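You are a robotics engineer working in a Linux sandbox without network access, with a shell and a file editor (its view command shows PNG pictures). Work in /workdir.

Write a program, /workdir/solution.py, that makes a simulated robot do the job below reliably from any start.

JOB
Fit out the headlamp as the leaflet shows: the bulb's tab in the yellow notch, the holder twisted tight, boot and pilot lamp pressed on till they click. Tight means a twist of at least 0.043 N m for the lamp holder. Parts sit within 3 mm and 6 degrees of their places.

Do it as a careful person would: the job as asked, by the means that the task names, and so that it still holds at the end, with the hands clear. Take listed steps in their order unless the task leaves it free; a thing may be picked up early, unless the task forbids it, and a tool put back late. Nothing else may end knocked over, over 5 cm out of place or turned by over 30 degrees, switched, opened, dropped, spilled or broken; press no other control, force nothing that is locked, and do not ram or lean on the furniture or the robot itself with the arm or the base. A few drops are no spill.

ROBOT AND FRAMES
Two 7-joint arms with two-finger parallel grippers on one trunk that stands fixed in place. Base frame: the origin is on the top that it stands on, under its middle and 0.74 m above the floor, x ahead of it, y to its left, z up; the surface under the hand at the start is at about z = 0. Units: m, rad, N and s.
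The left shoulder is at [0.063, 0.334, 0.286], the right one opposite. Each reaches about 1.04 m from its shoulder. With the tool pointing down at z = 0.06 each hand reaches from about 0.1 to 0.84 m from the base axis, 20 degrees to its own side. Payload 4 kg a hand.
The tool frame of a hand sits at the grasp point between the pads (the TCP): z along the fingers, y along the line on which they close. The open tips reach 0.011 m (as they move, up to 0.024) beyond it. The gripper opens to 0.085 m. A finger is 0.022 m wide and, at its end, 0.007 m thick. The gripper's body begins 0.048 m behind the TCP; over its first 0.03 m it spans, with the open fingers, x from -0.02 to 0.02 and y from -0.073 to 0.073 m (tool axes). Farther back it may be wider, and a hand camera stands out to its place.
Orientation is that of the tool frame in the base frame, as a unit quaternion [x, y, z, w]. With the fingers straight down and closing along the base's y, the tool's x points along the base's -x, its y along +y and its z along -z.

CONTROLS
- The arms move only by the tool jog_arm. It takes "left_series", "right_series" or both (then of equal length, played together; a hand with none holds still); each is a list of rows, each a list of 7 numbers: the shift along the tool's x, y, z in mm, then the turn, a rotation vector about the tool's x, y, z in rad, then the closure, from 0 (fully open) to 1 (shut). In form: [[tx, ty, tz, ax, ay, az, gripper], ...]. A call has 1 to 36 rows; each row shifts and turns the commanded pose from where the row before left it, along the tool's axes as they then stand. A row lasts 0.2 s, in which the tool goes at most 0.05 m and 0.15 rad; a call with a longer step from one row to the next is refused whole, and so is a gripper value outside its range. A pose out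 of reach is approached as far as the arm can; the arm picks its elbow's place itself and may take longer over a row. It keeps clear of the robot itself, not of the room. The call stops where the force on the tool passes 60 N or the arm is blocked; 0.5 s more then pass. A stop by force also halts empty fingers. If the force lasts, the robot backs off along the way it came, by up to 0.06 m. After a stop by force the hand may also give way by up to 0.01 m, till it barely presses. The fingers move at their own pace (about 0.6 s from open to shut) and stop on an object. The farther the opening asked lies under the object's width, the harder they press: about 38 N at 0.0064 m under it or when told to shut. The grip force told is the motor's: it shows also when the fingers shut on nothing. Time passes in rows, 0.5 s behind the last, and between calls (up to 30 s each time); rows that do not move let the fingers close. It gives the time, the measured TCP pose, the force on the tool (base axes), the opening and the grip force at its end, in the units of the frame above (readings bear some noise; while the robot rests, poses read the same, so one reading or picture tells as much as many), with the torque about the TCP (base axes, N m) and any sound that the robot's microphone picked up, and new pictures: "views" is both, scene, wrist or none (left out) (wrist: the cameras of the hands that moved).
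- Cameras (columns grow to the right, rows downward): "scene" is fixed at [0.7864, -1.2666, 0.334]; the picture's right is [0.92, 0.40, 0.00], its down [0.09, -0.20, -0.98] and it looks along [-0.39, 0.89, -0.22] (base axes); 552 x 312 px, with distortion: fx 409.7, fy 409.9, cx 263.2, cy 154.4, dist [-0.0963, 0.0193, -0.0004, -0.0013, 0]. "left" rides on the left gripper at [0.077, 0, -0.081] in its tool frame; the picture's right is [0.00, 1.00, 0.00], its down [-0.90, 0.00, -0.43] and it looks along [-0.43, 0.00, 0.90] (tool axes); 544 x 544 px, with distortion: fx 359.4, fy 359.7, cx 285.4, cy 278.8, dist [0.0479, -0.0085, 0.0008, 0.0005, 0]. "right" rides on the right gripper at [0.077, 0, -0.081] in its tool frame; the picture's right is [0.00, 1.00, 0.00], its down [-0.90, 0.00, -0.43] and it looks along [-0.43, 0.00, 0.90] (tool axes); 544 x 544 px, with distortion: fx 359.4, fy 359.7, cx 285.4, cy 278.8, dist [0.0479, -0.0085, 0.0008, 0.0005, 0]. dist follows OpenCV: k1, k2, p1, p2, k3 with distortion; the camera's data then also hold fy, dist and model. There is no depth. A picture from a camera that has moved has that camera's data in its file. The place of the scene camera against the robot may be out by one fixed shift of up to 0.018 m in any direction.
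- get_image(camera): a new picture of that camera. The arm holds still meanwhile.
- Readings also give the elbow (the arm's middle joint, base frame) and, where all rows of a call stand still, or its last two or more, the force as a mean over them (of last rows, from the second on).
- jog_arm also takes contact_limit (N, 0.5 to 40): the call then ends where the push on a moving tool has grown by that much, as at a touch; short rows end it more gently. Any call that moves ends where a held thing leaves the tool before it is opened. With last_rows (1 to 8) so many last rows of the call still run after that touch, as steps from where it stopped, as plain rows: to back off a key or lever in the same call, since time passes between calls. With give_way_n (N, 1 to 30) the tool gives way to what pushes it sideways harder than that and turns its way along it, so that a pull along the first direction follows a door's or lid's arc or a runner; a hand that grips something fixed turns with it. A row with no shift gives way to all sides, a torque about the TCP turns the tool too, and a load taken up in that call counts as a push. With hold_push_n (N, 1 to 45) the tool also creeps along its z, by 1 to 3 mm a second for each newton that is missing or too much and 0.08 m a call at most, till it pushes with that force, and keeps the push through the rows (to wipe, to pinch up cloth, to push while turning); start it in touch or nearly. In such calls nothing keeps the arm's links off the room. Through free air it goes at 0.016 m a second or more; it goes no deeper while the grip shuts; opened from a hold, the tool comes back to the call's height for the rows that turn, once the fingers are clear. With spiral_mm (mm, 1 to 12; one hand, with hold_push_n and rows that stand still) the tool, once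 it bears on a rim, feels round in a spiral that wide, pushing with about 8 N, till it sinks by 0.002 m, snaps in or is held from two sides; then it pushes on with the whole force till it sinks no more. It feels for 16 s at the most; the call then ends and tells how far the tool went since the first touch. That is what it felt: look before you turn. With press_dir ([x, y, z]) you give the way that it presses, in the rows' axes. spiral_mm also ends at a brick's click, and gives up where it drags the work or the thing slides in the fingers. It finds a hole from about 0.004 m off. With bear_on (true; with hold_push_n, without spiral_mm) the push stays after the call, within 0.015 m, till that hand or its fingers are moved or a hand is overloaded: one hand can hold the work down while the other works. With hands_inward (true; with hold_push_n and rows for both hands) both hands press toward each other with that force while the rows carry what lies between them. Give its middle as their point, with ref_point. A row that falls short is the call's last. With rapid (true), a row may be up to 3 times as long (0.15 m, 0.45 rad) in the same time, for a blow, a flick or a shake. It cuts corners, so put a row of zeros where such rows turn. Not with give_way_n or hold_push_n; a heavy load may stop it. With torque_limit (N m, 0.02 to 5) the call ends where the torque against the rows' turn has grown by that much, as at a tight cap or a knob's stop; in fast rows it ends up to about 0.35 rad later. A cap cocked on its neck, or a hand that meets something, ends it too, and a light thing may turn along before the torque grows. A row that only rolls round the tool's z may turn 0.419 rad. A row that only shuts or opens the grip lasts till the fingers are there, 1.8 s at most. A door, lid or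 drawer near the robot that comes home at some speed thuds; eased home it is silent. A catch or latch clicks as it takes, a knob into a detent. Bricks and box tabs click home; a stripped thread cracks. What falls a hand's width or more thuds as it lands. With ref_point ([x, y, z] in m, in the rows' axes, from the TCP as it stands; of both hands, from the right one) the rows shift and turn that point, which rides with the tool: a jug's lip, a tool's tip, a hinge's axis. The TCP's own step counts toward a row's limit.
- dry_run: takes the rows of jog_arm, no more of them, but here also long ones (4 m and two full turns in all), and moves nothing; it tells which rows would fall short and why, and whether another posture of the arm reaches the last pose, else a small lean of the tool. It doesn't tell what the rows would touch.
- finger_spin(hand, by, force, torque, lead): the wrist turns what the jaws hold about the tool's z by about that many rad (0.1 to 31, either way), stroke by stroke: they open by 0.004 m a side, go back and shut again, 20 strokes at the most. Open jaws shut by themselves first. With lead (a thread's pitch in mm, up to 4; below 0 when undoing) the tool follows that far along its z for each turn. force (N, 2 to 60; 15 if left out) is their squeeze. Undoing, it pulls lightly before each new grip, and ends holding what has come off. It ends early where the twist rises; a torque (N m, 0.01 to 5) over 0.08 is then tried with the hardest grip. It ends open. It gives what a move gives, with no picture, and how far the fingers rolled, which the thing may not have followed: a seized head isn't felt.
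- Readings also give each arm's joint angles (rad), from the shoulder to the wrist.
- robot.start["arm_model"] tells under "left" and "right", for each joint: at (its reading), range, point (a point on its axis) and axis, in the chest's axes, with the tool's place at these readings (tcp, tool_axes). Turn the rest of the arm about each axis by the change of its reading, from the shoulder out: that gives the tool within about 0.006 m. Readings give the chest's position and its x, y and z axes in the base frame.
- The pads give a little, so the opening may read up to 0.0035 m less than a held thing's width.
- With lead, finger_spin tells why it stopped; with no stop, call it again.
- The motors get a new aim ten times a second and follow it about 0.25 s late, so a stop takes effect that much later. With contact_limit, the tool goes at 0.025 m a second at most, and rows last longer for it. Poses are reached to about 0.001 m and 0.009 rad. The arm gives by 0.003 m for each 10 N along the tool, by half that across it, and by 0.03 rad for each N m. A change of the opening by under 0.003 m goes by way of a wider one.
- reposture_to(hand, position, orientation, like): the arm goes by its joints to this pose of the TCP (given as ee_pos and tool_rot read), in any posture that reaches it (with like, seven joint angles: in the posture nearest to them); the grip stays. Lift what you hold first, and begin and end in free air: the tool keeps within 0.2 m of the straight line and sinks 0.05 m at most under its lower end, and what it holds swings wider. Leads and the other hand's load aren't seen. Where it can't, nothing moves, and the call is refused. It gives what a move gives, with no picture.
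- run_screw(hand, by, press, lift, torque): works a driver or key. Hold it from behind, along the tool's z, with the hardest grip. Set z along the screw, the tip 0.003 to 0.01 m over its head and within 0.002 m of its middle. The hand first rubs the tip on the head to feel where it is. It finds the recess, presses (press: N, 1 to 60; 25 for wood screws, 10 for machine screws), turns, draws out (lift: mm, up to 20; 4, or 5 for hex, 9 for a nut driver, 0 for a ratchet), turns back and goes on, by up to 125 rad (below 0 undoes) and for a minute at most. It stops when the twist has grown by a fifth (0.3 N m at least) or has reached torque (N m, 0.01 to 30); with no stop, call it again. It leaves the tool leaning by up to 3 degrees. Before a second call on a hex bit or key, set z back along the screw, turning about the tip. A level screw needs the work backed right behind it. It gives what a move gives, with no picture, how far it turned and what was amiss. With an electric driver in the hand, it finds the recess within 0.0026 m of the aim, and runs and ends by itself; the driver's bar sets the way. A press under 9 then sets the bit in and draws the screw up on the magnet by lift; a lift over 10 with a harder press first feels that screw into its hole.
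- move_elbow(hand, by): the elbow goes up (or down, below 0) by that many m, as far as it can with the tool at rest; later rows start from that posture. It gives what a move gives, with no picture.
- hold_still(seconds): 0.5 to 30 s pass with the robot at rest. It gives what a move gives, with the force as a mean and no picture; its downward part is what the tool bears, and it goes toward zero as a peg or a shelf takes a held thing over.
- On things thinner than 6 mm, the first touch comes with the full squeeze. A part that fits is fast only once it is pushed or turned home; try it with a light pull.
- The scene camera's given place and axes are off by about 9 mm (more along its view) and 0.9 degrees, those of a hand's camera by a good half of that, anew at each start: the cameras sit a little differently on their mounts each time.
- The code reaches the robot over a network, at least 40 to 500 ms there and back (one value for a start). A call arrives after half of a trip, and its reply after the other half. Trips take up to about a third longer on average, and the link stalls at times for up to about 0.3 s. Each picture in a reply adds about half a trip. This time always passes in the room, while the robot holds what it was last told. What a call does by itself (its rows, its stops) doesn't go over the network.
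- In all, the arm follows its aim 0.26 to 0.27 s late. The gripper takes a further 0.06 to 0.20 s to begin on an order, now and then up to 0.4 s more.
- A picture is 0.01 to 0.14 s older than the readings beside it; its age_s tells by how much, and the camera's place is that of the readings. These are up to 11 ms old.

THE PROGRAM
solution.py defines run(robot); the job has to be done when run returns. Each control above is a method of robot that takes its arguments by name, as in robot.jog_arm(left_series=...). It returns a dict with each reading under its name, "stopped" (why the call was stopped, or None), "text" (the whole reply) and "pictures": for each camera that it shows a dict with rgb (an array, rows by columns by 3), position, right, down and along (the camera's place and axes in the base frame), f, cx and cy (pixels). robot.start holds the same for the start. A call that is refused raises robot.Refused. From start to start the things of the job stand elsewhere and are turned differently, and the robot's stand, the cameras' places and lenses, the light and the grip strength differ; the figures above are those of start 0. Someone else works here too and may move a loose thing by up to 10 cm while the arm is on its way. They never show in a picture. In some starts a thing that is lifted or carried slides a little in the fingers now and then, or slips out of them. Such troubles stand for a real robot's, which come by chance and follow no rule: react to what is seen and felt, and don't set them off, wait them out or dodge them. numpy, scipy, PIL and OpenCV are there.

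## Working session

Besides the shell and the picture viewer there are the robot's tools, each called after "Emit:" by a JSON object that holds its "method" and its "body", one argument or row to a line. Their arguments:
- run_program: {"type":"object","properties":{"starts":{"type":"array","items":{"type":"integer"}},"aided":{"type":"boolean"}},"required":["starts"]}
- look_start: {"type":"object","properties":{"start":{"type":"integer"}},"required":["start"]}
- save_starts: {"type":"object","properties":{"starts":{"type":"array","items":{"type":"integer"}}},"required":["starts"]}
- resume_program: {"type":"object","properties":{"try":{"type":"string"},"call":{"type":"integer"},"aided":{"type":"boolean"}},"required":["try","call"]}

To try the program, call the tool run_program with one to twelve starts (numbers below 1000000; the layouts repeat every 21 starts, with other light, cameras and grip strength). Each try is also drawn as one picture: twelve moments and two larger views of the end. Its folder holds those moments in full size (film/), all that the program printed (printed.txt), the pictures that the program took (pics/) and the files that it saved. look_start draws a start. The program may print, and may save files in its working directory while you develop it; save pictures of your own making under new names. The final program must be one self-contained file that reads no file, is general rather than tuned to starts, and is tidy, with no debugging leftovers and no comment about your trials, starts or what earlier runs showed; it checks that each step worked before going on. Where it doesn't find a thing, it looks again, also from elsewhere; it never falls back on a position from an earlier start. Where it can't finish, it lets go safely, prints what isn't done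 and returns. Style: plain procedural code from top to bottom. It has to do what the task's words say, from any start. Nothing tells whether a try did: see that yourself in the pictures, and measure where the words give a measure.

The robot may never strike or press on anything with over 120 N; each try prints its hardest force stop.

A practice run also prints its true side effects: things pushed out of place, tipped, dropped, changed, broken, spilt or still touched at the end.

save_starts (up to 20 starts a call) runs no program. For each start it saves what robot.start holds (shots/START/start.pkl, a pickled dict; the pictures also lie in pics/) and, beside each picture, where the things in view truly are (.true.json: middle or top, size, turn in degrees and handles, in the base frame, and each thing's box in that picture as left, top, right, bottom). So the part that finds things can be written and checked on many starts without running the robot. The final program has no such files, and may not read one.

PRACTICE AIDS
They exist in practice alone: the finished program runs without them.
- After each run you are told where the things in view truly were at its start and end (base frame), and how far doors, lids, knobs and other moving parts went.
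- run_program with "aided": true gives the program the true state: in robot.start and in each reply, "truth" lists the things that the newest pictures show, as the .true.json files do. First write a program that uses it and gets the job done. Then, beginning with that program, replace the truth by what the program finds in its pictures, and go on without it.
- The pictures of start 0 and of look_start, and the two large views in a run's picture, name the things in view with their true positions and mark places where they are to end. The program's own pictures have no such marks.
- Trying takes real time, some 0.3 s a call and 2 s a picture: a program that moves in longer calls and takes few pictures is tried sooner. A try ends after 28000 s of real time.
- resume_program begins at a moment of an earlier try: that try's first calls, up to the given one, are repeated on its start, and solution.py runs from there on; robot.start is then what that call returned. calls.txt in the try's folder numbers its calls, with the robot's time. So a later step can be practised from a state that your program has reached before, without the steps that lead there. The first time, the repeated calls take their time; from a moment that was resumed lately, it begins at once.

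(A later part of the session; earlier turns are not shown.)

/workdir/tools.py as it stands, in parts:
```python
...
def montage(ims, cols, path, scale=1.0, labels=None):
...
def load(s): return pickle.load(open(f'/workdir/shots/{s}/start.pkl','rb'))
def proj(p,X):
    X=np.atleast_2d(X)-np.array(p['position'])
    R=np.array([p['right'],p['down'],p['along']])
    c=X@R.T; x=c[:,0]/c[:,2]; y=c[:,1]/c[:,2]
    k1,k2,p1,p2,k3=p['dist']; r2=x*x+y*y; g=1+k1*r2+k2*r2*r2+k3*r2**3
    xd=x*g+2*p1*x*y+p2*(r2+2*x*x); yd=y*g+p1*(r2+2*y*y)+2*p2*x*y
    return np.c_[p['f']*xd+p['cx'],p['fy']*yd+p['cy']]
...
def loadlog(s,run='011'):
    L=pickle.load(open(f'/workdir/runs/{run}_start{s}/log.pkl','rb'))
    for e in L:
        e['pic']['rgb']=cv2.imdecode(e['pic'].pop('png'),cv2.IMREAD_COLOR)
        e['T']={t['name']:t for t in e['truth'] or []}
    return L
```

View /workdir/tmp/a.png

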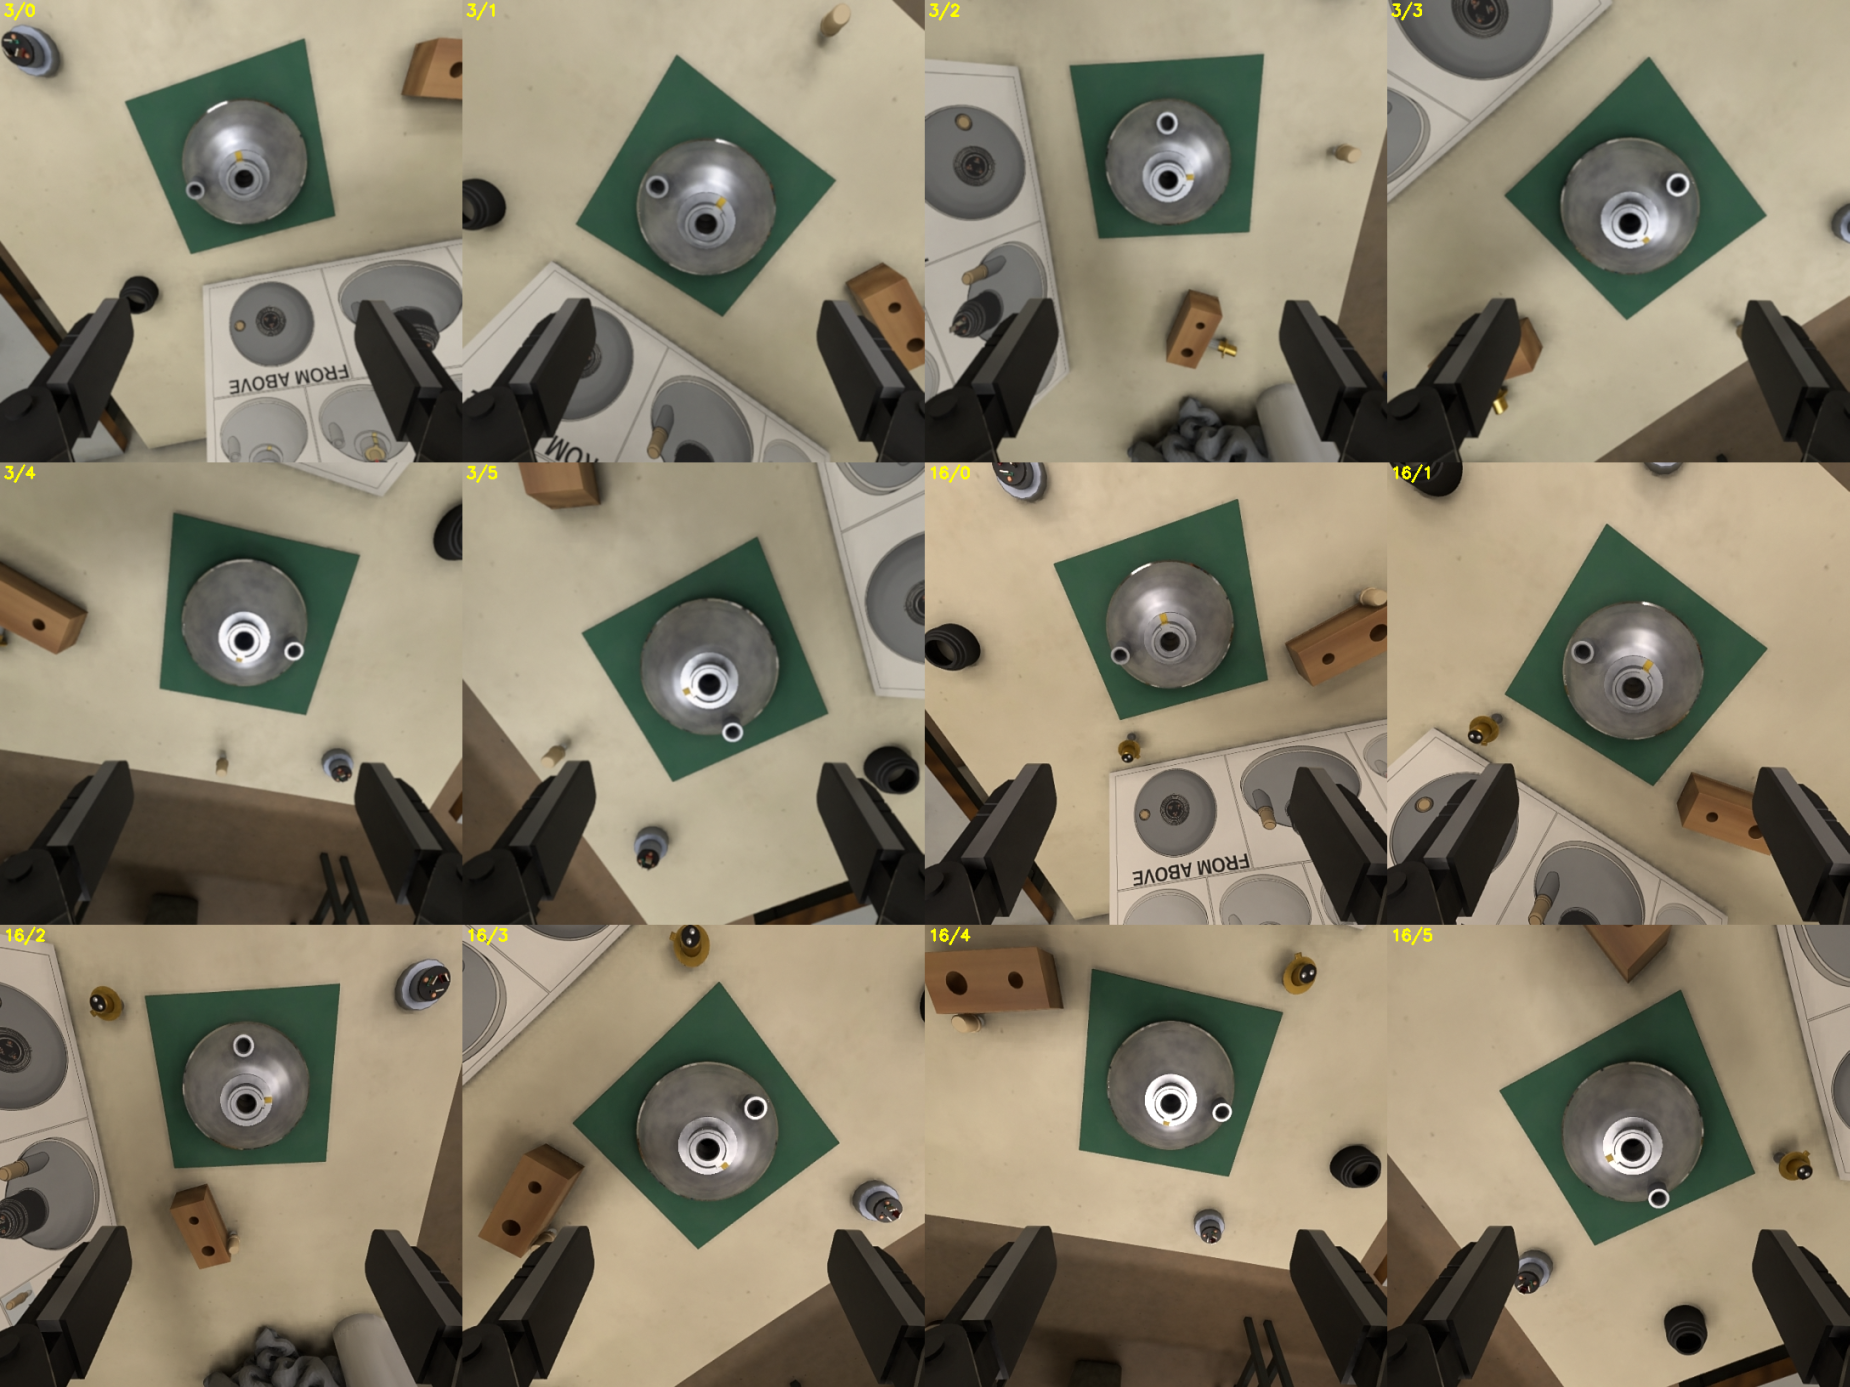

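```bash
cd /workdir; cat > dev/crops.py <<'E'
import sys; sys.path.insert(0,'/workdir')
from tools import *
def crop(e,n,half=0.035,size=200):
    t=e['T'].get(n)
    if t is None: return np.zeros((size,size,3),np.uint8)
    p=e['pic']; u=proj(p,t['centre'])[0]; d=(np.array(t['centre'])-p['position'])@p['along']
    s=size/(2*half*p['f']/d)
    M=np.array([[s,0,size/2-s*u[0]],[0,s,size/2-s*u[1]]])
    return cv2.warpAffine(p['rgb'],M,(size,size),flags=cv2.INTER_CUBIC)
if __name__=='__main__':
    n=sys.argv[1]; ims=[];lab=[]
    for s in map(int,sys.argv[2].split(',')):
        L=loadlog(s)
        for k in sys.argv[3].split(','):
            e=[e for e in L if e['name']==n+'/'+k]
            ims.append(crop(e[-1],n) if e else np.zeros((200,200,3),np.uint8)); lab.append('%d %s'%(s,k))
    montage(ims,int(sys.argv[4]),'tmp/a.png',1,lab)
E
python dev/crops.py "pilot lamp" 2,3,4,7,8,10,12,13,16,20 look1,look2,held,over 8
```

```text
(no output)
```

View /workdir/tmp/a.png

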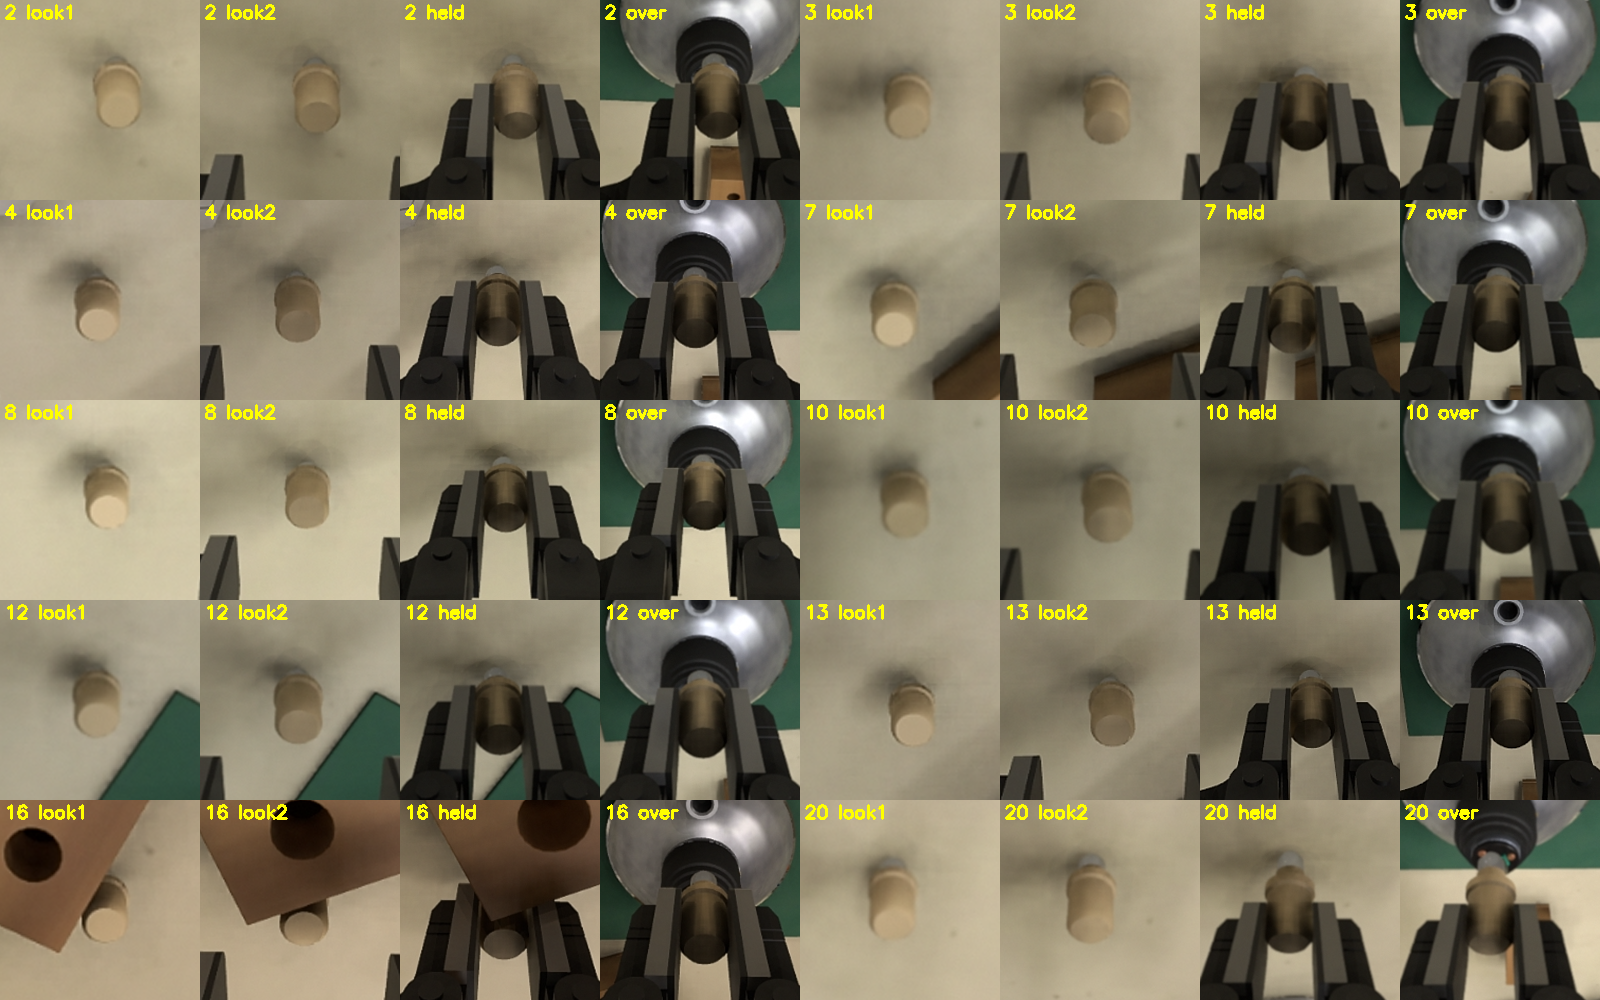

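```bash
cd /workdir; python - <<'E'
import sys; sys.path.insert(0,'dev')
from crops import *
ims=[];lab=[]
for s in (2,4,7,8,10,12,13,20):
    L=loadlog(s)
    for n,ks in (('headlamp bulb',('look2','over','up')),('lamp holder',('look2','over','loose')),('dust boot',('look2','over','up'))):
        for k in ks:
            e=[e for e in L if e['name']==n+'/'+k]
            ims.append(crop(e[-1],n,0.036 if n!='headlamp bulb' else 0.03) if e else np.zeros((200,200,3),np.uint8)); lab.append('%d %s'%(s,k))
montage(ims,9,'tmp/a.png',1,lab)
E
```

```text
(no output)
```

View /workdir/tmp/a.png

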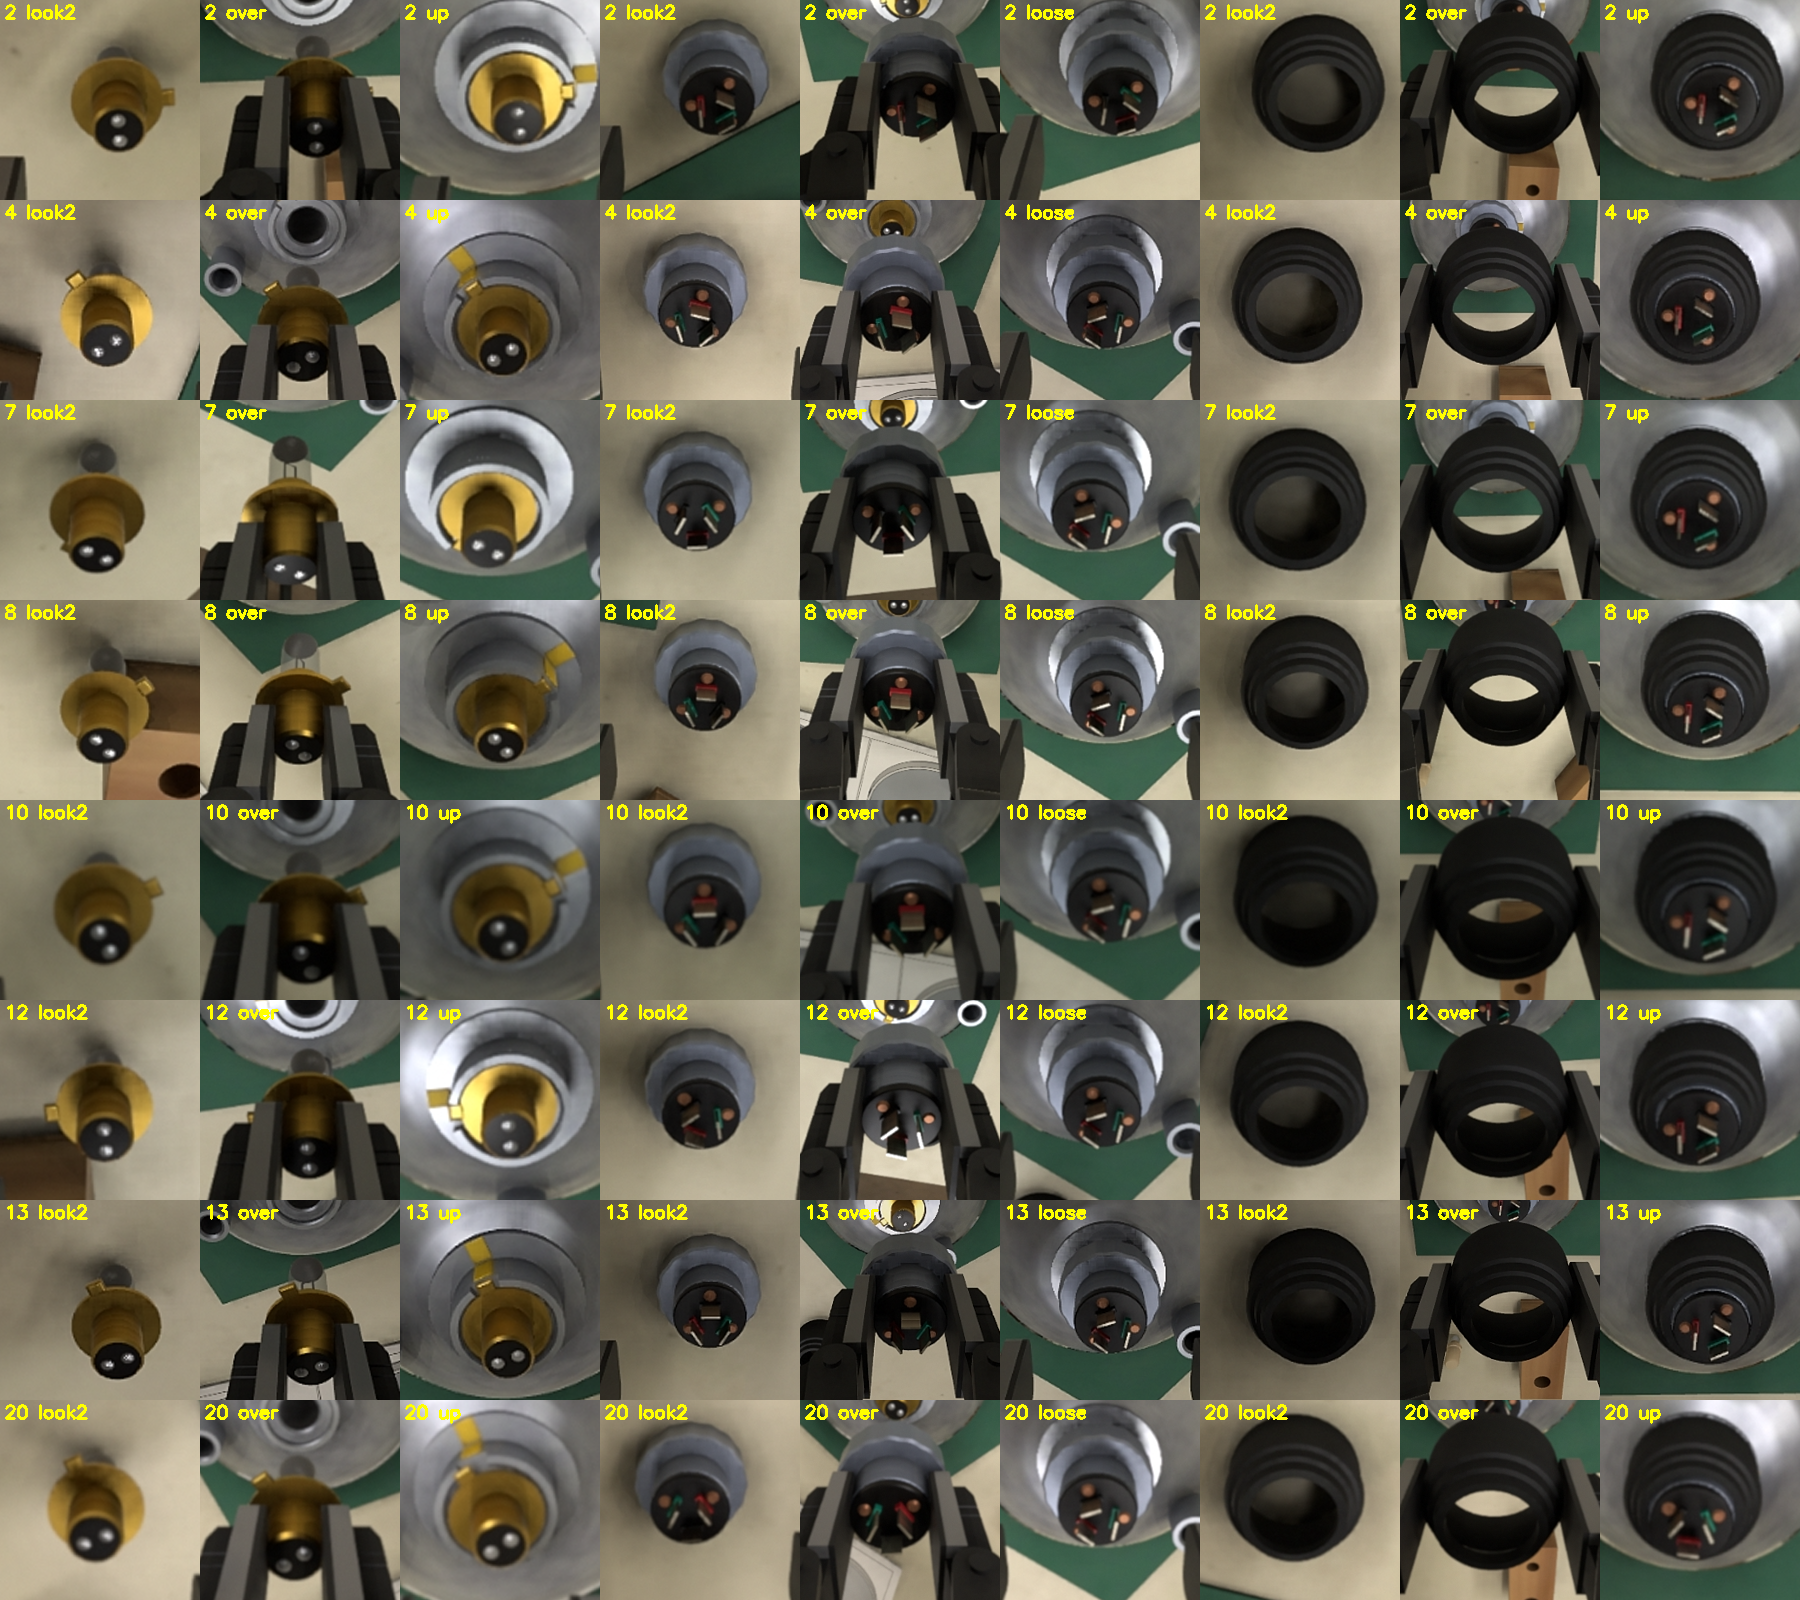

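```bash
cd /workdir; python - <<'E'
from tools import *
from scipy.spatial.transform import Rotation as Rot
np.set_printoptions(suppress=True,precision=1,linewidth=220)
for s in (2,3,4,7,8,10,11,12,13,15,16,20):
    L=loadlog(s)
    for n in ('headlamp bulb','lamp holder','dust boot','pilot lamp'):
        out=[]
        for e in L:
            if e['name'] in [n+'/'+k for k in ('at','held','lift','over','near')] and n in e['T']:
                h=e['hand']; p=np.array(e['r'][h+'_ee_pos']); R=Rot.from_quat(e['r'][h+'_tool_rot']).as_matrix(); t=e['T'][n]
                q=Rot.from_matrix(R@np.diag([-1.,1,-1])).as_quat(); y=np.degrees(2*np.arctan2(q[2],q[3]))
                v=R.T@(t['centre']-p)*1000
                out.append('%s(%.1f %.1f %.1f y%.0f t%d)'%(e['name'].split('/')[1][0],*v,(t['yaw']-y+180)%360-180,t['tilt']))
        print(s,n[-6:],' '.join(out))
E
```

```text
2 p bulb a(-0.0 1.8 35.2 y-174 t0) h(-0.1 2.0 35.7 y-174 t1) l(-0.3 1.6 36.2 y-174 t1) o(-1.0 2.1 35.4 y-174 t1) n(-0.1 2.0 36.1 y-174 t1) n(-0.0 2.2 35.3 y-174 t1)
2 holder a(-0.2 1.0 20.5 y-176 t0) h(-1.5 -0.0 21.4 y-174 t1) l(-0.9 0.1 20.4 y-174 t1) o(-1.4 0.2 21.5 y-175 t1) n(-1.4 0.1 21.8 y-175 t1) n(-1.0 0.7 21.5 y-175 t1)
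2 t boot a(-0.3 -1.0 13.0 y-106 t0) h(-0.7 -0.0 12.8 y-106 t0) l(-0.6 -0.5 13.1 y-106 t0) o(-1.1 0.4 12.0 y-105 t0) n(-1.4 -0.2 12.9 y-105 t0) n(-0.9 0.2 12.8 y-105 t0)
2 t lamp a(3.7 -0.9 28.8 y9 t0) h(3.8 0.0 29.3 y10 t1) l(3.8 -0.4 29.3 y10 t1) o(3.6 0.3 29.8 y10 t1) n(4.0 0.1 30.2 y10 t1)
3 p bulb 
3 holder a(0.0 0.3 19.4 y-141 t0) h(-0.0 0.4 19.7 y-141 t0) l(0.3 -0.3 19.7 y-141 t0) o(-0.8 -0.7 20.0 y-141 t0) n(0.2 -0.2 20.1 y-141 t0) n(-0.4 0.5 20.0 y-141 t0)
3 t boot a(0.6 0.1 12.6 y113 t0) h(0.6 -0.0 12.9 y113 t0) l(0.7 -0.2 13.0 y113 t0) o(1.0 -0.1 12.6 y112 t0) n(0.5 -0.6 12.7 y112 t0) n(1.1 -0.1 13.0 y112 t0)
3 t lamp a(-0.1 0.9 27.4 y-158 t0) h(-1.0 0.2 27.4 y-158 t2) l(-0.5 0.2 27.9 y-158 t2) o(-0.3 -0.3 27.1 y-157 t2) n(-0.2 0.5 27.8 y-157 t2)
4 p bulb a(1.0 -1.0 37.1 y-54 t0) h(1.0 -1.0 37.3 y-54 t0) l(1.4 -0.7 38.0 y-54 t0) o(0.7 -1.2 45.1 y-56 t0) n(2.0 -1.4 45.0 y-56 t0) n(1.8 -1.4 45.3 y-56 t0)
4 holder a(-0.8 -0.3 17.8 y74 t0) h(-0.9 -0.2 18.1 y74 t0) l(-1.5 -0.6 29.9 y75 t3) o(-1.4 -0.4 30.1 y75 t3) n(-1.4 -0.9 30.0 y75 t3) n(-1.1 1.8 31.4 y75 t0)
4 t boot a(-1.5 0.6 13.6 y-12 t0) h(-2.0 -0.2 13.8 y-12 t0) l(-1.7 1.3 13.1 y-12 t0) o(-1.4 0.4 13.8 y-12 t0) n(-1.4 0.3 13.6 y-12 t0) n(-1.1 0.6 13.2 y-12 t0)
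4 t lamp a(-1.0 0.0 28.3 y-61 t0) h(-1.3 -0.1 28.6 y-61 t0) l(-1.8 0.2 29.7 y-61 t0) o(-1.6 -0.3 28.4 y-60 t0) n(-1.4 -0.1 28.9 y-60 t0)
7 p bulb a(7.8 -1.1 37.9 y57 t0) h(7.8 -1.1 38.1 y57 t0) l(8.1 -1.3 38.4 y57 t0) o(8.0 -0.4 37.4 y57 t1) n(7.3 -1.1 38.5 y57 t1) n(7.8 -0.5 38.4 y57 t1)
7 holder a(1.0 -1.8 19.5 y-87 t0) h(0.7 -0.3 21.0 y-87 t0) l(0.7 -0.1 20.6 y-87 t0) o(0.5 -0.1 20.7 y-87 t0) n(0.6 0.3 21.1 y-87 t0) n(0.9 0.5 20.6 y-87 t0)
7 t boot a(-1.8 1.2 14.1 y145 t0) h(-1.4 -0.1 15.0 y145 t0) l(-1.7 -0.0 14.4 y145 t0) o(-2.5 0.1 14.8 y145 t0) n(-1.2 -0.0 14.3 y145 t0) n(-1.6 -0.1 14.0 y145 t0)
7 t lamp a(-0.0 1.1 28.7 y9 t0) h(-0.8 0.7 28.8 y10 t1) l(-1.1 -0.1 29.2 y10 t1) o(-1.0 0.4 29.1 y9 t2) n(-0.4 0.5 29.7 y9 t1)
8 p bulb a(8.8 1.1 37.2 y-142 t3) h(8.1 2.0 37.6 y-144 t2) l(9.2 1.2 38.2 y-144 t2) o(8.1 0.9 37.5 y-144 t2) n(9.0 2.1 37.7 y-144 t2) n(8.0 1.3 37.6 y-144 t2)
8 holder a(-0.8 -0.7 20.0 y85 t0) h(-0.4 0.2 20.1 y85 t0) l(-0.1 0.0 19.9 y85 t0) o(-1.1 0.5 19.5 y85 t0) n(-0.3 0.2 19.7 y85 t0) n(-0.3 0.3 20.3 y85 t0)
8 t boot a(1.2 -3.2 12.1 y-156 t0) h(0.6 -0.3 10.9 y-156 t2) l(0.4 0.4 11.1 y-156 t2) o(-0.1 -0.3 11.4 y-156 t2) n(0.0 -0.1 11.2 y-156 t2) n(1.1 0.1 11.5 y-156 t2)
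8 t lamp a(-0.2 -0.9 26.8 y-150 t0) h(0.4 0.3 27.1 y-150 t2) l(-0.3 -0.4 27.9 y-150 t2) o(0.6 -0.2 27.1 y-149 t1) n(0.3 -0.2 27.6 y-150 t1)
10 p bulb a(0.9 1.4 37.7 y-153 t0) h(0.9 1.5 37.9 y-153 t0) l(1.5 1.5 37.4 y-153 t0) o(1.4 1.2 38.4 y-153 t0) n(0.7 1.5 38.5 y-153 t0) n(1.5 1.9 38.4 y-153 t0)
10 holder a(-2.0 0.5 29.6 y93 t0) h(-1.9 0.2 29.7 y93 t0) l(-2.3 0.2 30.7 y93 t0) o(-1.6 -0.0 30.0 y93 t1) n(-2.6 0.3 30.6 y93 t1) n(-2.1 -0.6 29.5 y93 t1)
10 t boot a(0.3 -0.2 11.7 y-38 t0) h(0.2 -0.5 12.0 y-38 t0) l(0.4 0.2 12.0 y-38 t0) o(-0.0 0.3 11.6 y-37 t0) n(0.2 0.0 7.7 y-35 t0) n(0.3 -0.0 7.3 y-35 t0)
10 t lamp a(-0.5 1.3 27.6 y5 t0) h(-0.4 -0.2 28.1 y6 t1) l(-0.6 -0.8 29.1 y6 t1) o(-1.3 -0.3 27.7 y6 t1) n(-1.1 0.1 28.5 y26 t0)
11 p bulb a(-0.9 4.0 39.0 y-89 t180) h(-1.0 1.7 39.4 y-90 t175) l(-0.8 1.0 39.1 y-89 t175) o(-0.3 1.7 39.3 y-89 t175) n(-0.2 2.0 39.0 y-89 t175) n(-2.4 0.9 37.0 y-86 t173)
11 holder a(0.8 1.6 19.9 y-129 t0) h(1.1 0.6 19.7 y-130 t0) l(-23.5 70.8 144.9 y124 t110) o(-153.6 100.6 170.0 y19 t110)
11 t boot a(-1.8 0.8 12.9 y10 t0) h(-2.2 -0.2 13.1 y10 t0) l(-2.4 0.8 13.2 y10 t0) o(-2.7 -0.5 13.0 y10 t0) n(-2.4 -0.3 13.3 y10 t0) n(-3.0 -0.1 12.6 y10 t0)
11 t lamp a(5.3 0.4 30.6 y-3 t0) h(5.3 0.4 30.6 y-3 t1) l(5.3 0.7 30.8 y-3 t1) o(5.4 -0.3 30.9 y-3 t1) n(5.4 -0.3 31.0 y-3 t1)
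12 p bulb a(0.1 -1.3 37.6 y6 t0) h(-0.2 -1.5 37.9 y6 t0) l(0.4 -1.5 38.2 y6 t0) o(0.6 -0.9 37.9 y5 t1) n(0.5 -1.4 37.4 y6 t1) n(0.4 -1.1 37.6 y6 t1)
12 holder a(-0.7 0.8 18.4 y-112 t0) h(-1.3 -0.3 18.7 y-111 t0) l(-1.1 -0.1 19.4 y-111 t0) o(-1.8 0.2 18.8 y-108 t1) n(-1.3 -0.1 18.7 y-108 t0) n(-0.8 -0.0 19.2 y-108 t0)
12 t boot a(0.3 -0.5 12.1 y47 t0) h(0.5 0.2 12.3 y47 t0) l(0.9 0.1 12.6 y52 t0) o(0.2 -0.0 12.1 y51 t0) n(0.5 0.1 12.1 y52 t0) n(0.1 -0.5 11.9 y52 t0)
12 t lamp a(-0.1 1.2 27.6 y-28 t0) h(-0.4 0.2 27.0 y-28 t1) l(0.5 0.0 27.2 y-28 t1) o(-0.2 -0.7 28.0 y-28 t1) n(-0.4 -0.7 27.4 y-13 t1)
13 p bulb a(7.0 -0.8 38.0 y-66 t0) h(6.9 -0.9 38.3 y-66 t0) l(6.6 -0.5 38.5 y-66 t0) o(7.5 -0.9 37.9 y-67 t0) n(6.9 -0.9 38.5 y-67 t0) n(6.7 -0.2 38.0 y-67 t0)
13 holder a(-1.5 -0.8 20.1 y-149 t0) h(-2.3 -0.1 20.2 y-149 t0) l(-2.2 0.0 20.0 y-149 t0) o(-2.5 0.0 20.4 y-149 t0) n(-1.7 -0.3 20.5 y-149 t0) n(-1.4 -0.4 20.1 y-149 t0)
13 t boot a(0.1 0.2 11.6 y163 t0) h(0.1 0.3 11.3 y163 t0) l(0.2 -0.2 11.2 y163 t0) o(0.0 -0.3 11.0 y164 t0) n(0.3 0.0 11.1 y164 t0) n(0.4 0.3 10.8 y164 t0)
13 t lamp a(0.8 0.2 27.0 y-95 t0) h(0.8 0.2 27.2 y-95 t1) l(1.0 0.7 28.4 y-95 t1) o(1.2 0.3 28.6 y-95 t1) n(0.1 -0.0 28.0 y-95 t1)
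15 p bulb a(1.7 0.3 37.0 y-92 t0) h(1.6 0.2 37.3 y-93 t1) l(1.8 0.7 38.2 y-93 t1) o(1.7 0.1 37.7 y-92 t1) n(1.2 1.1 37.1 y-92 t1) n(1.9 -0.5 37.4 y-92 t1)
15 holder a(-0.5 0.4 20.3 y138 t0) h(0.2 -0.2 20.1 y137 t0) l(-0.3 0.7 20.2 y137 t0) o(0.0 -0.1 19.6 y137 t0) n(0.4 0.1 20.5 y137 t0) n(-0.4 0.0 20.9 y137 t0)
15 t boot a(1.3 0.3 10.2 y157 t0) h(1.1 0.3 11.0 y157 t0) l(0.7 -0.6 11.9 y157 t0) o(0.3 -0.2 11.5 y158 t0) n(0.4 -0.0 11.2 y158 t0) n(0.5 -0.6 10.6 y158 t0)
15 t lamp a(1.2 -0.3 27.2 y-73 t0) h(1.1 -0.4 27.4 y-73 t0) l(1.6 -0.4 28.1 y-73 t0) o(2.0 -0.3 27.8 y-73 t0) n(1.0 0.2 27.8 y-73 t0)
16 p bulb a(-0.5 -1.5 36.3 y-3 t0) h(-0.6 -1.4 36.6 y-3 t0) l(-0.9 -2.0 36.6 y-3 t0) o(-0.5 -1.7 37.0 y-9 t0) n(-0.6 -1.2 36.6 y-9 t0) n(-0.9 -1.9 36.2 y-9 t0)
16 holder a(0.9 0.2 18.4 y37 t0) h(0.2 -0.1 18.5 y37 t0) l(0.4 0.3 19.0 y37 t0) o(-0.0 0.6 19.3 y38 t0) n(0.2 -0.2 18.7 y37 t0) n(1.0 -0.1 19.0 y37 t0)
16 t boot a(0.8 -0.8 12.2 y98 t0) h(0.7 0.2 12.0 y98 t0) l(1.3 -0.0 12.0 y98 t0) o(1.0 -0.2 12.3 y98 t1) n(0.4 -0.1 12.1 y98 t1) n(0.5 -0.1 12.2 y98 t1)
16 t lamp a(0.3 0.7 28.3 y-127 t1) h(-1.9 0.2 28.3 y-139 t3) l(-1.5 -0.5 28.3 y-139 t3) o(-1.8 0.5 29.3 y-139 t3) n(-2.0 0.2 28.7 y-139 t3)
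20 p bulb a(0.9 -1.0 37.8 y-67 t0) h(0.8 -1.0 38.2 y-67 t0) l(0.4 -0.6 38.4 y-67 t0) o(1.4 -0.9 39.7 y-55 t0) n(1.0 -1.0 39.6 y-55 t0) n(0.7 -1.0 40.5 y-55 t0)
20 holder a(1.3 0.2 18.8 y36 t0) h(1.1 0.3 19.3 y36 t0) l(0.2 0.1 19.1 y36 t0) o(-0.0 -0.4 20.6 y36 t0) n(1.1 -0.0 19.4 y36 t0) n(0.4 0.1 19.8 y36 t0)
20 t boot a(-0.4 0.8 11.9 y177 t0) h(-1.1 -0.2 12.4 y177 t0) l(-0.1 -0.0 11.7 y167 t0) o(-0.8 -0.7 12.3 y167 t0) n(-0.9 0.3 12.6 y167 t0) n(-0.6 -0.3 12.5 y167 t0)
20 t lamp a(7.9 0.4 30.2 y-64 t0) h(8.0 0.4 30.3 y-64 t0) l(7.5 -0.3 31.2 y-64 t0) o(7.4 -0.0 31.3 y-86 t1) n(8.0 0.3 31.1 y-86 t1)
```

```bash
cd /workdir; cat dev/cal_study.py; grep -A14 "^twist" runs/011_start15/printed.txt | grep TRUTH | sed 's/intool.*//' | head -12; python -c "
from tools import *
s=load(0); print(s.keys()); print({k:v for k,v in s['pictures']['right'].items() if k!='rgb'}); print(s['arm_model'])" | cut -c1-1800
```

```text
import os; os.environ['OMP_NUM_THREADS']=os.environ['OPENBLAS_NUM_THREADS']='1'
import sys; sys.path.insert(0,'/workdir')
from tools import *
from scipy.spatial.transform import Rotation as Rot
from scipy.optimize import least_squares
from scipy.ndimage import map_coordinates, gaussian_filter1d
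CAM_P=np.array([0.077,0,-0.081])
CAM_R=np.array([[0,1,0],[-0.9027,0,-0.4302],[-0.4302,0,0.9027]]).T
np.set_printoptions(suppress=True,linewidth=200,precision=4)
def Kof(p): return np.array([[p['f'],0,p['cx']],[0,p['fy'],p['cy']],[0,0,1]])
def und(p,uv): return cv2.undistortPointsIter(np.asarray(uv,float).reshape(-1,1,2),Kof(p),np.array(p['dist']),None,None,(3,30,1e-9)).reshape(-1,2)
def orth(C): u,_,v=np.linalg.svd(C); return u@v
def mat_points(p):
    im=p['rgb'].astype(np.float32)
    g=(im[...,1]-im[...,0])/(im.sum(2)+10)
    m=(g>0.08).astype(np.uint8)
    n,lab,stt,_=cv2.connectedComponentsWithStats(m); k=1+np.argmax(stt[1:,4]); m=(lab==k).astype(np.uint8)
    c=max(cv2.findContours(m,cv2.RETR_EXTERNAL,cv2.CHAIN_APPROX_NONE)[0],key=len)[:,0].astype(float)
    t=gaussian_filter1d(c,4,axis=0,order=1,mode='wrap'); t/=np.linalg.norm(t,axis=1)[:,None]+1e-9
    nn=np.c_[-t[:,1],t[:,0]]
    c=c[::4]; nn=nn[::4]
    s=np.arange(-6,6.01,0.25)
    P=c[:,None]+nn[:,None]*s[None,:,None]
    lum=im[...,0]
    v=map_coordinates(lum,[P[...,1],P[...,0]],order=1,mode='nearest')
    if np.median(v[:,-1]-v[:,0])<0: v=v[:,::-1]; nn=-nn
    lo=v[:,:6].mean(1); hi=v[:,-6:].mean(1)
    ok=(hi>2*lo)&(c.min(1)>8)&(c.max(1)<536)
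    d=np.gradient(gaussian_filter1d(v,2,axis=1),axis=1); i=np.clip(d.argmax(1),1,len(s)-2); r=np.arange(len(c))
    off=s[i]+0.25*0.5*(d[r,i-1]-d[r,i+1])/(d[r,i-1]-2*d[r,i]+d[r,i+1]-1e-9)
    return (c+nn*off[:,None])[ok]
def gn(f,x,scales,eps=1e-6):
    x=np.array(x,float)
    for sc in scales:
        r=f(x); J=np.array([(f(x+eps*e)-r)/eps for e in np.eye(len(x))]).T
        w=1/(1+(r/sc)**2); J[np.abs(J)>1e6]=0
        x-=np.linalg.solve(J.T@(J*w[:,None])+1e-3*np.eye(len(x)),J.T@(w*r))
    return x
def load_run(run,src):
    L=pickle.load(open(run+'/log.pkl','rb')); V=[]
    for n,r,s in L:
        if n[0]!='c': continue
        p=r['pictures']['right']
        if src=='cam': o=np.array(p['position']); C=orth(np.c_[p['right'],p['down'],p['along']])
        else:
            R=Rot.from_quat(s['right_tool_rot']).as_matrix(); o=s['right_ee_pos']+R@CAM_P; C=orth(R@CAM_R)
        V.append(dict(p=p,o=o,C=C,xy=und(p,mat_points(p)),s=s))
    return V
def res_view(v,o,C,m,fs=1,dc=(0,0)):
    cx,cy,yaw,a,b,z,th=m
    xy=v['xy']*fs+dc
    d=np.c_[xy,np.ones(len(xy))]@C.T
    out=[]
    for k in range(4):
        n=np.array([np.cos(yaw+k*np.pi/2),np.sin(yaw+k*np.pi/2),0]); t=np.array([-n[1],n[0],0])
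        P=np.array([cx,cy,z])+n*(a,b)[k%2]
        if (o-P)@n>0: P=P-[0,0,th]
        N=np.cross(t,P-o); Nc=C.T@N
        out.append(d@N/np.hypot(Nc[0],Nc[1])*359.4/fs)
    out=np.array(out); return out[np.abs(out).argmin(0),np.arange(out.shape[1])]
if __name__=='__main__':
  for run in sys.argv[1:]:
    for src in ['cam','tool']:
        V=load_run(run,src)
        for intr in [0,1]:
            def f(x,split=False):
                r=[res_view(v,v['o']+v['C']@x[:3],v['C']@Rot.from_rotvec(x[3:6]).as_matrix(),[*x[6:12],0.003],1+intr*x[12],intr*x[13:15]) for v in V]
                return r if split else np.concatenate(r)
            x=np.array([0,0,0,0,0,0,0.474,-0.502,-0.785,0.09,0.09,0.003,0,0,0])
            x=gn(f,x,[20,10,5,3,2,1,1,.7,.7,.7])
            print(run,src,intr,'med',np.median(np.abs(f(x))),x[:3]*1000,x[3:6],x[6:12],x[12:])
            if intr==0: x0=x
        x=x0
        out=[]
        for v in V:
            o=v['o']+v['C']@x[:3]; C=v['C']@Rot.from_rotvec(x[3:6]).as_matrix()
            tcp=np.array([*x[6:8],0])
            g=lambda y: res_view(v,tcp+y[:3]+Rot.from_rotvec(y[3:]).as_matrix()@(o-tcp),Rot.from_rotvec(y[3:]).as_matrix()@C,[*x[6:12],0.003])
            y=gn(g,np.zeros(6),[2,1,.5,.3,.3])
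            out.append([*y[:3]*1000,*y[3:]*1000,np.median(np.abs(g(y)))])
        out=np.array(out); print(' free pose std',out.std(0),out[:,-1].mean())
        if src=='cam': o1=out
    print(np.round(np.c_[o1,out,[v['s']['right_joint angles'] for v in V]],2))
   TRUTH lamp holder/tw adlamp [0.474, -0.502, 0.036] -45.0 0 0.003 
   TRUTH lamp holder/tw holder [0.474, -0.502, 0.079] 134.0 0 0.059 
   TRUTH lamp holder/tw adlamp [0.474, -0.502, 0.036] -45.0 0 0.003 
   TRUTH lamp holder/tw holder [0.474, -0.502, 0.079] 115.0 0 0.059 
   TRUTH lamp holder/more adlamp [0.474, -0.502, 0.036] -45.0 0 0.003 
   TRUTH lamp holder/more holder [0.474, -0.502, 0.079] 114.0 0 0.059 
   TRUTH lamp holder/more adlamp [0.474, -0.502, 0.036] -45.0 0 0.003 
   TRUTH lamp holder/more holder [0.474, -0.502, 0.079] 114.0 0 0.059 
   TRUTH lamp holder/more adlamp [0.474, -0.502, 0.036] -45.0 0 0.003 
   TRUTH lamp holder/more holder [0.474, -0.502, 0.079] 114.0 0 0.059 
   TRUTH lamp holder/open adlamp [0.474, -0.502, 0.036] -45.0 0 0.003 
dict_keys(['stopped', 'text', 'time_s', 'left_ee_pos', 'left_tool_rot', 'left_ft_force', 'left_ft_torque', 'left_opening', 'left_gripper_force', 'left_joint angles', 'left_elbow', 'right_ee_pos', 'right_tool_rot', 'right_ft_force', 'right_ft_torque', 'right_opening', 'right_gripper_force', 'right_joint angles', 'right_elbow', 'chest position', 'chest axes', 'pictures', 'arm_model'])
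{'position': array([ 0.3543, -0.6155,  0.3527]), 'right': array([-5.0e-04,  1.0e+00, -1.8e-03]), 'down': array([0.9027, 0.0012, 0.4304]), 'along': array([ 0.4304, -0.0014, -0.9027]), 'f': 359.4, 'cx': 285.4, 'cy': 278.8, 'fy': 359.7, 'dist': array([ 0.0479, -0.0085,  0.0008,  0.0005,  0.    ]), 'model': 'radial', 'age_s': 0.053}
{'left': {'at': [0.64158, 0.58887, -0.22777, 0.87982, 0.12654, 1.68407, 2.32356], 'range': [[-3.05433, 3.05433], [-2.19911, 2.19911], [-3.05433, 3.05433], [0.03491, 2.53073], [-3.05433, 3.05433], [-2.04204, 2.04204], [-3.05433, 3.05433]], 'point': [[0.06, 0.33, -0.1283], [0.0632, 0.3343, 0.0], [0.1606, 0.2695, 0.175], [0.2496, 0.1953, 0.3507], [0.3865, 0.04, 0.3751], [0.4584, -0.0369, 0.3871], [0.4583, -0.0371, 0.2196]], 'axis': [[0.0, 0.0, -1.0], [0.5984, 0.8012, 0.0], [0.4449, -0.3324, 0.8316], [0.7335, 0.668, -0.1254], [0.6796, -0.7249, 0.1131], [0.7295, 0.6839, 0.0], [0.0, -0.0001, -1.0]], 'slides': [False, False, False, False, False, False, False], 'tcp': [0.4583, -0.0371, 0.0776], 'tool_axes': [[-1.0, -0.0004, 0.0], [-0.0004, 1.0, -0.0001], [0.0, -0.0001, -1.0]]}, 'right': {'at': [-0.47089, 0.41294, 0.28536, 1.46049, -0.11798, 1.28509, -2.37435], 'range': [[-3.05433, 3.05433], [-2.19911, 2.19911], [-3.05433, 3.05433], [0.03491, 2.53073], [-3.05433, 3.05433], [-2.04204, 2.04204], [-3.05433, 3.05433]], 'point': [[0.06, -0.33, -0.1283], [0.0576, -0.3348, 0.0], [0.1299, -0.3788, 0.1927], [0.2094, -0.4124, 0.3847], [0.3576, -0.5464, 0.3253], [0.431, -0.6168, 0.2954], [0.4311, -0.6167, 0.128]], 'axis': [[0.0, 0.0, 1.0], [0.4536, 0.8912, 0.0], [-0.3576, 0.182, -0.916], [0.6651, 0.7382, -0.1129], [-0.691, 0.6656, 0.2818], [0.6938, 0.7202, 0.0], [-0.0001, 0.0, 1.0]], 'slides': [False, False, False, False, False, False, False], 'tcp': [0.4311, -0.6167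, -0.0141], 'tool_axes': [[-1.0, -0.0005, -0.0001], [-0.0005, 1.0, 0.0], [0.0001, 0.0, -1.0]]}}
```

```bash
cd /workdir; python - <<'E'
from tools import *
ims=[];lab=[]
for s,k in ((4,'neck'),(10,'neck'),(13,'headlamp bulb/up'),(2,'lamp holder/loose'),(7,'dust boot/up'),(20,'final')):
    L=loadlog(s); e=[e for e in L if e['name']==k][0]; ims.append(e['pic']['rgb']); lab.append('%d %s'%(s,k))
montage(ims,3,'tmp/a.png',1.1,lab)
E
```

```text
(no output)
```

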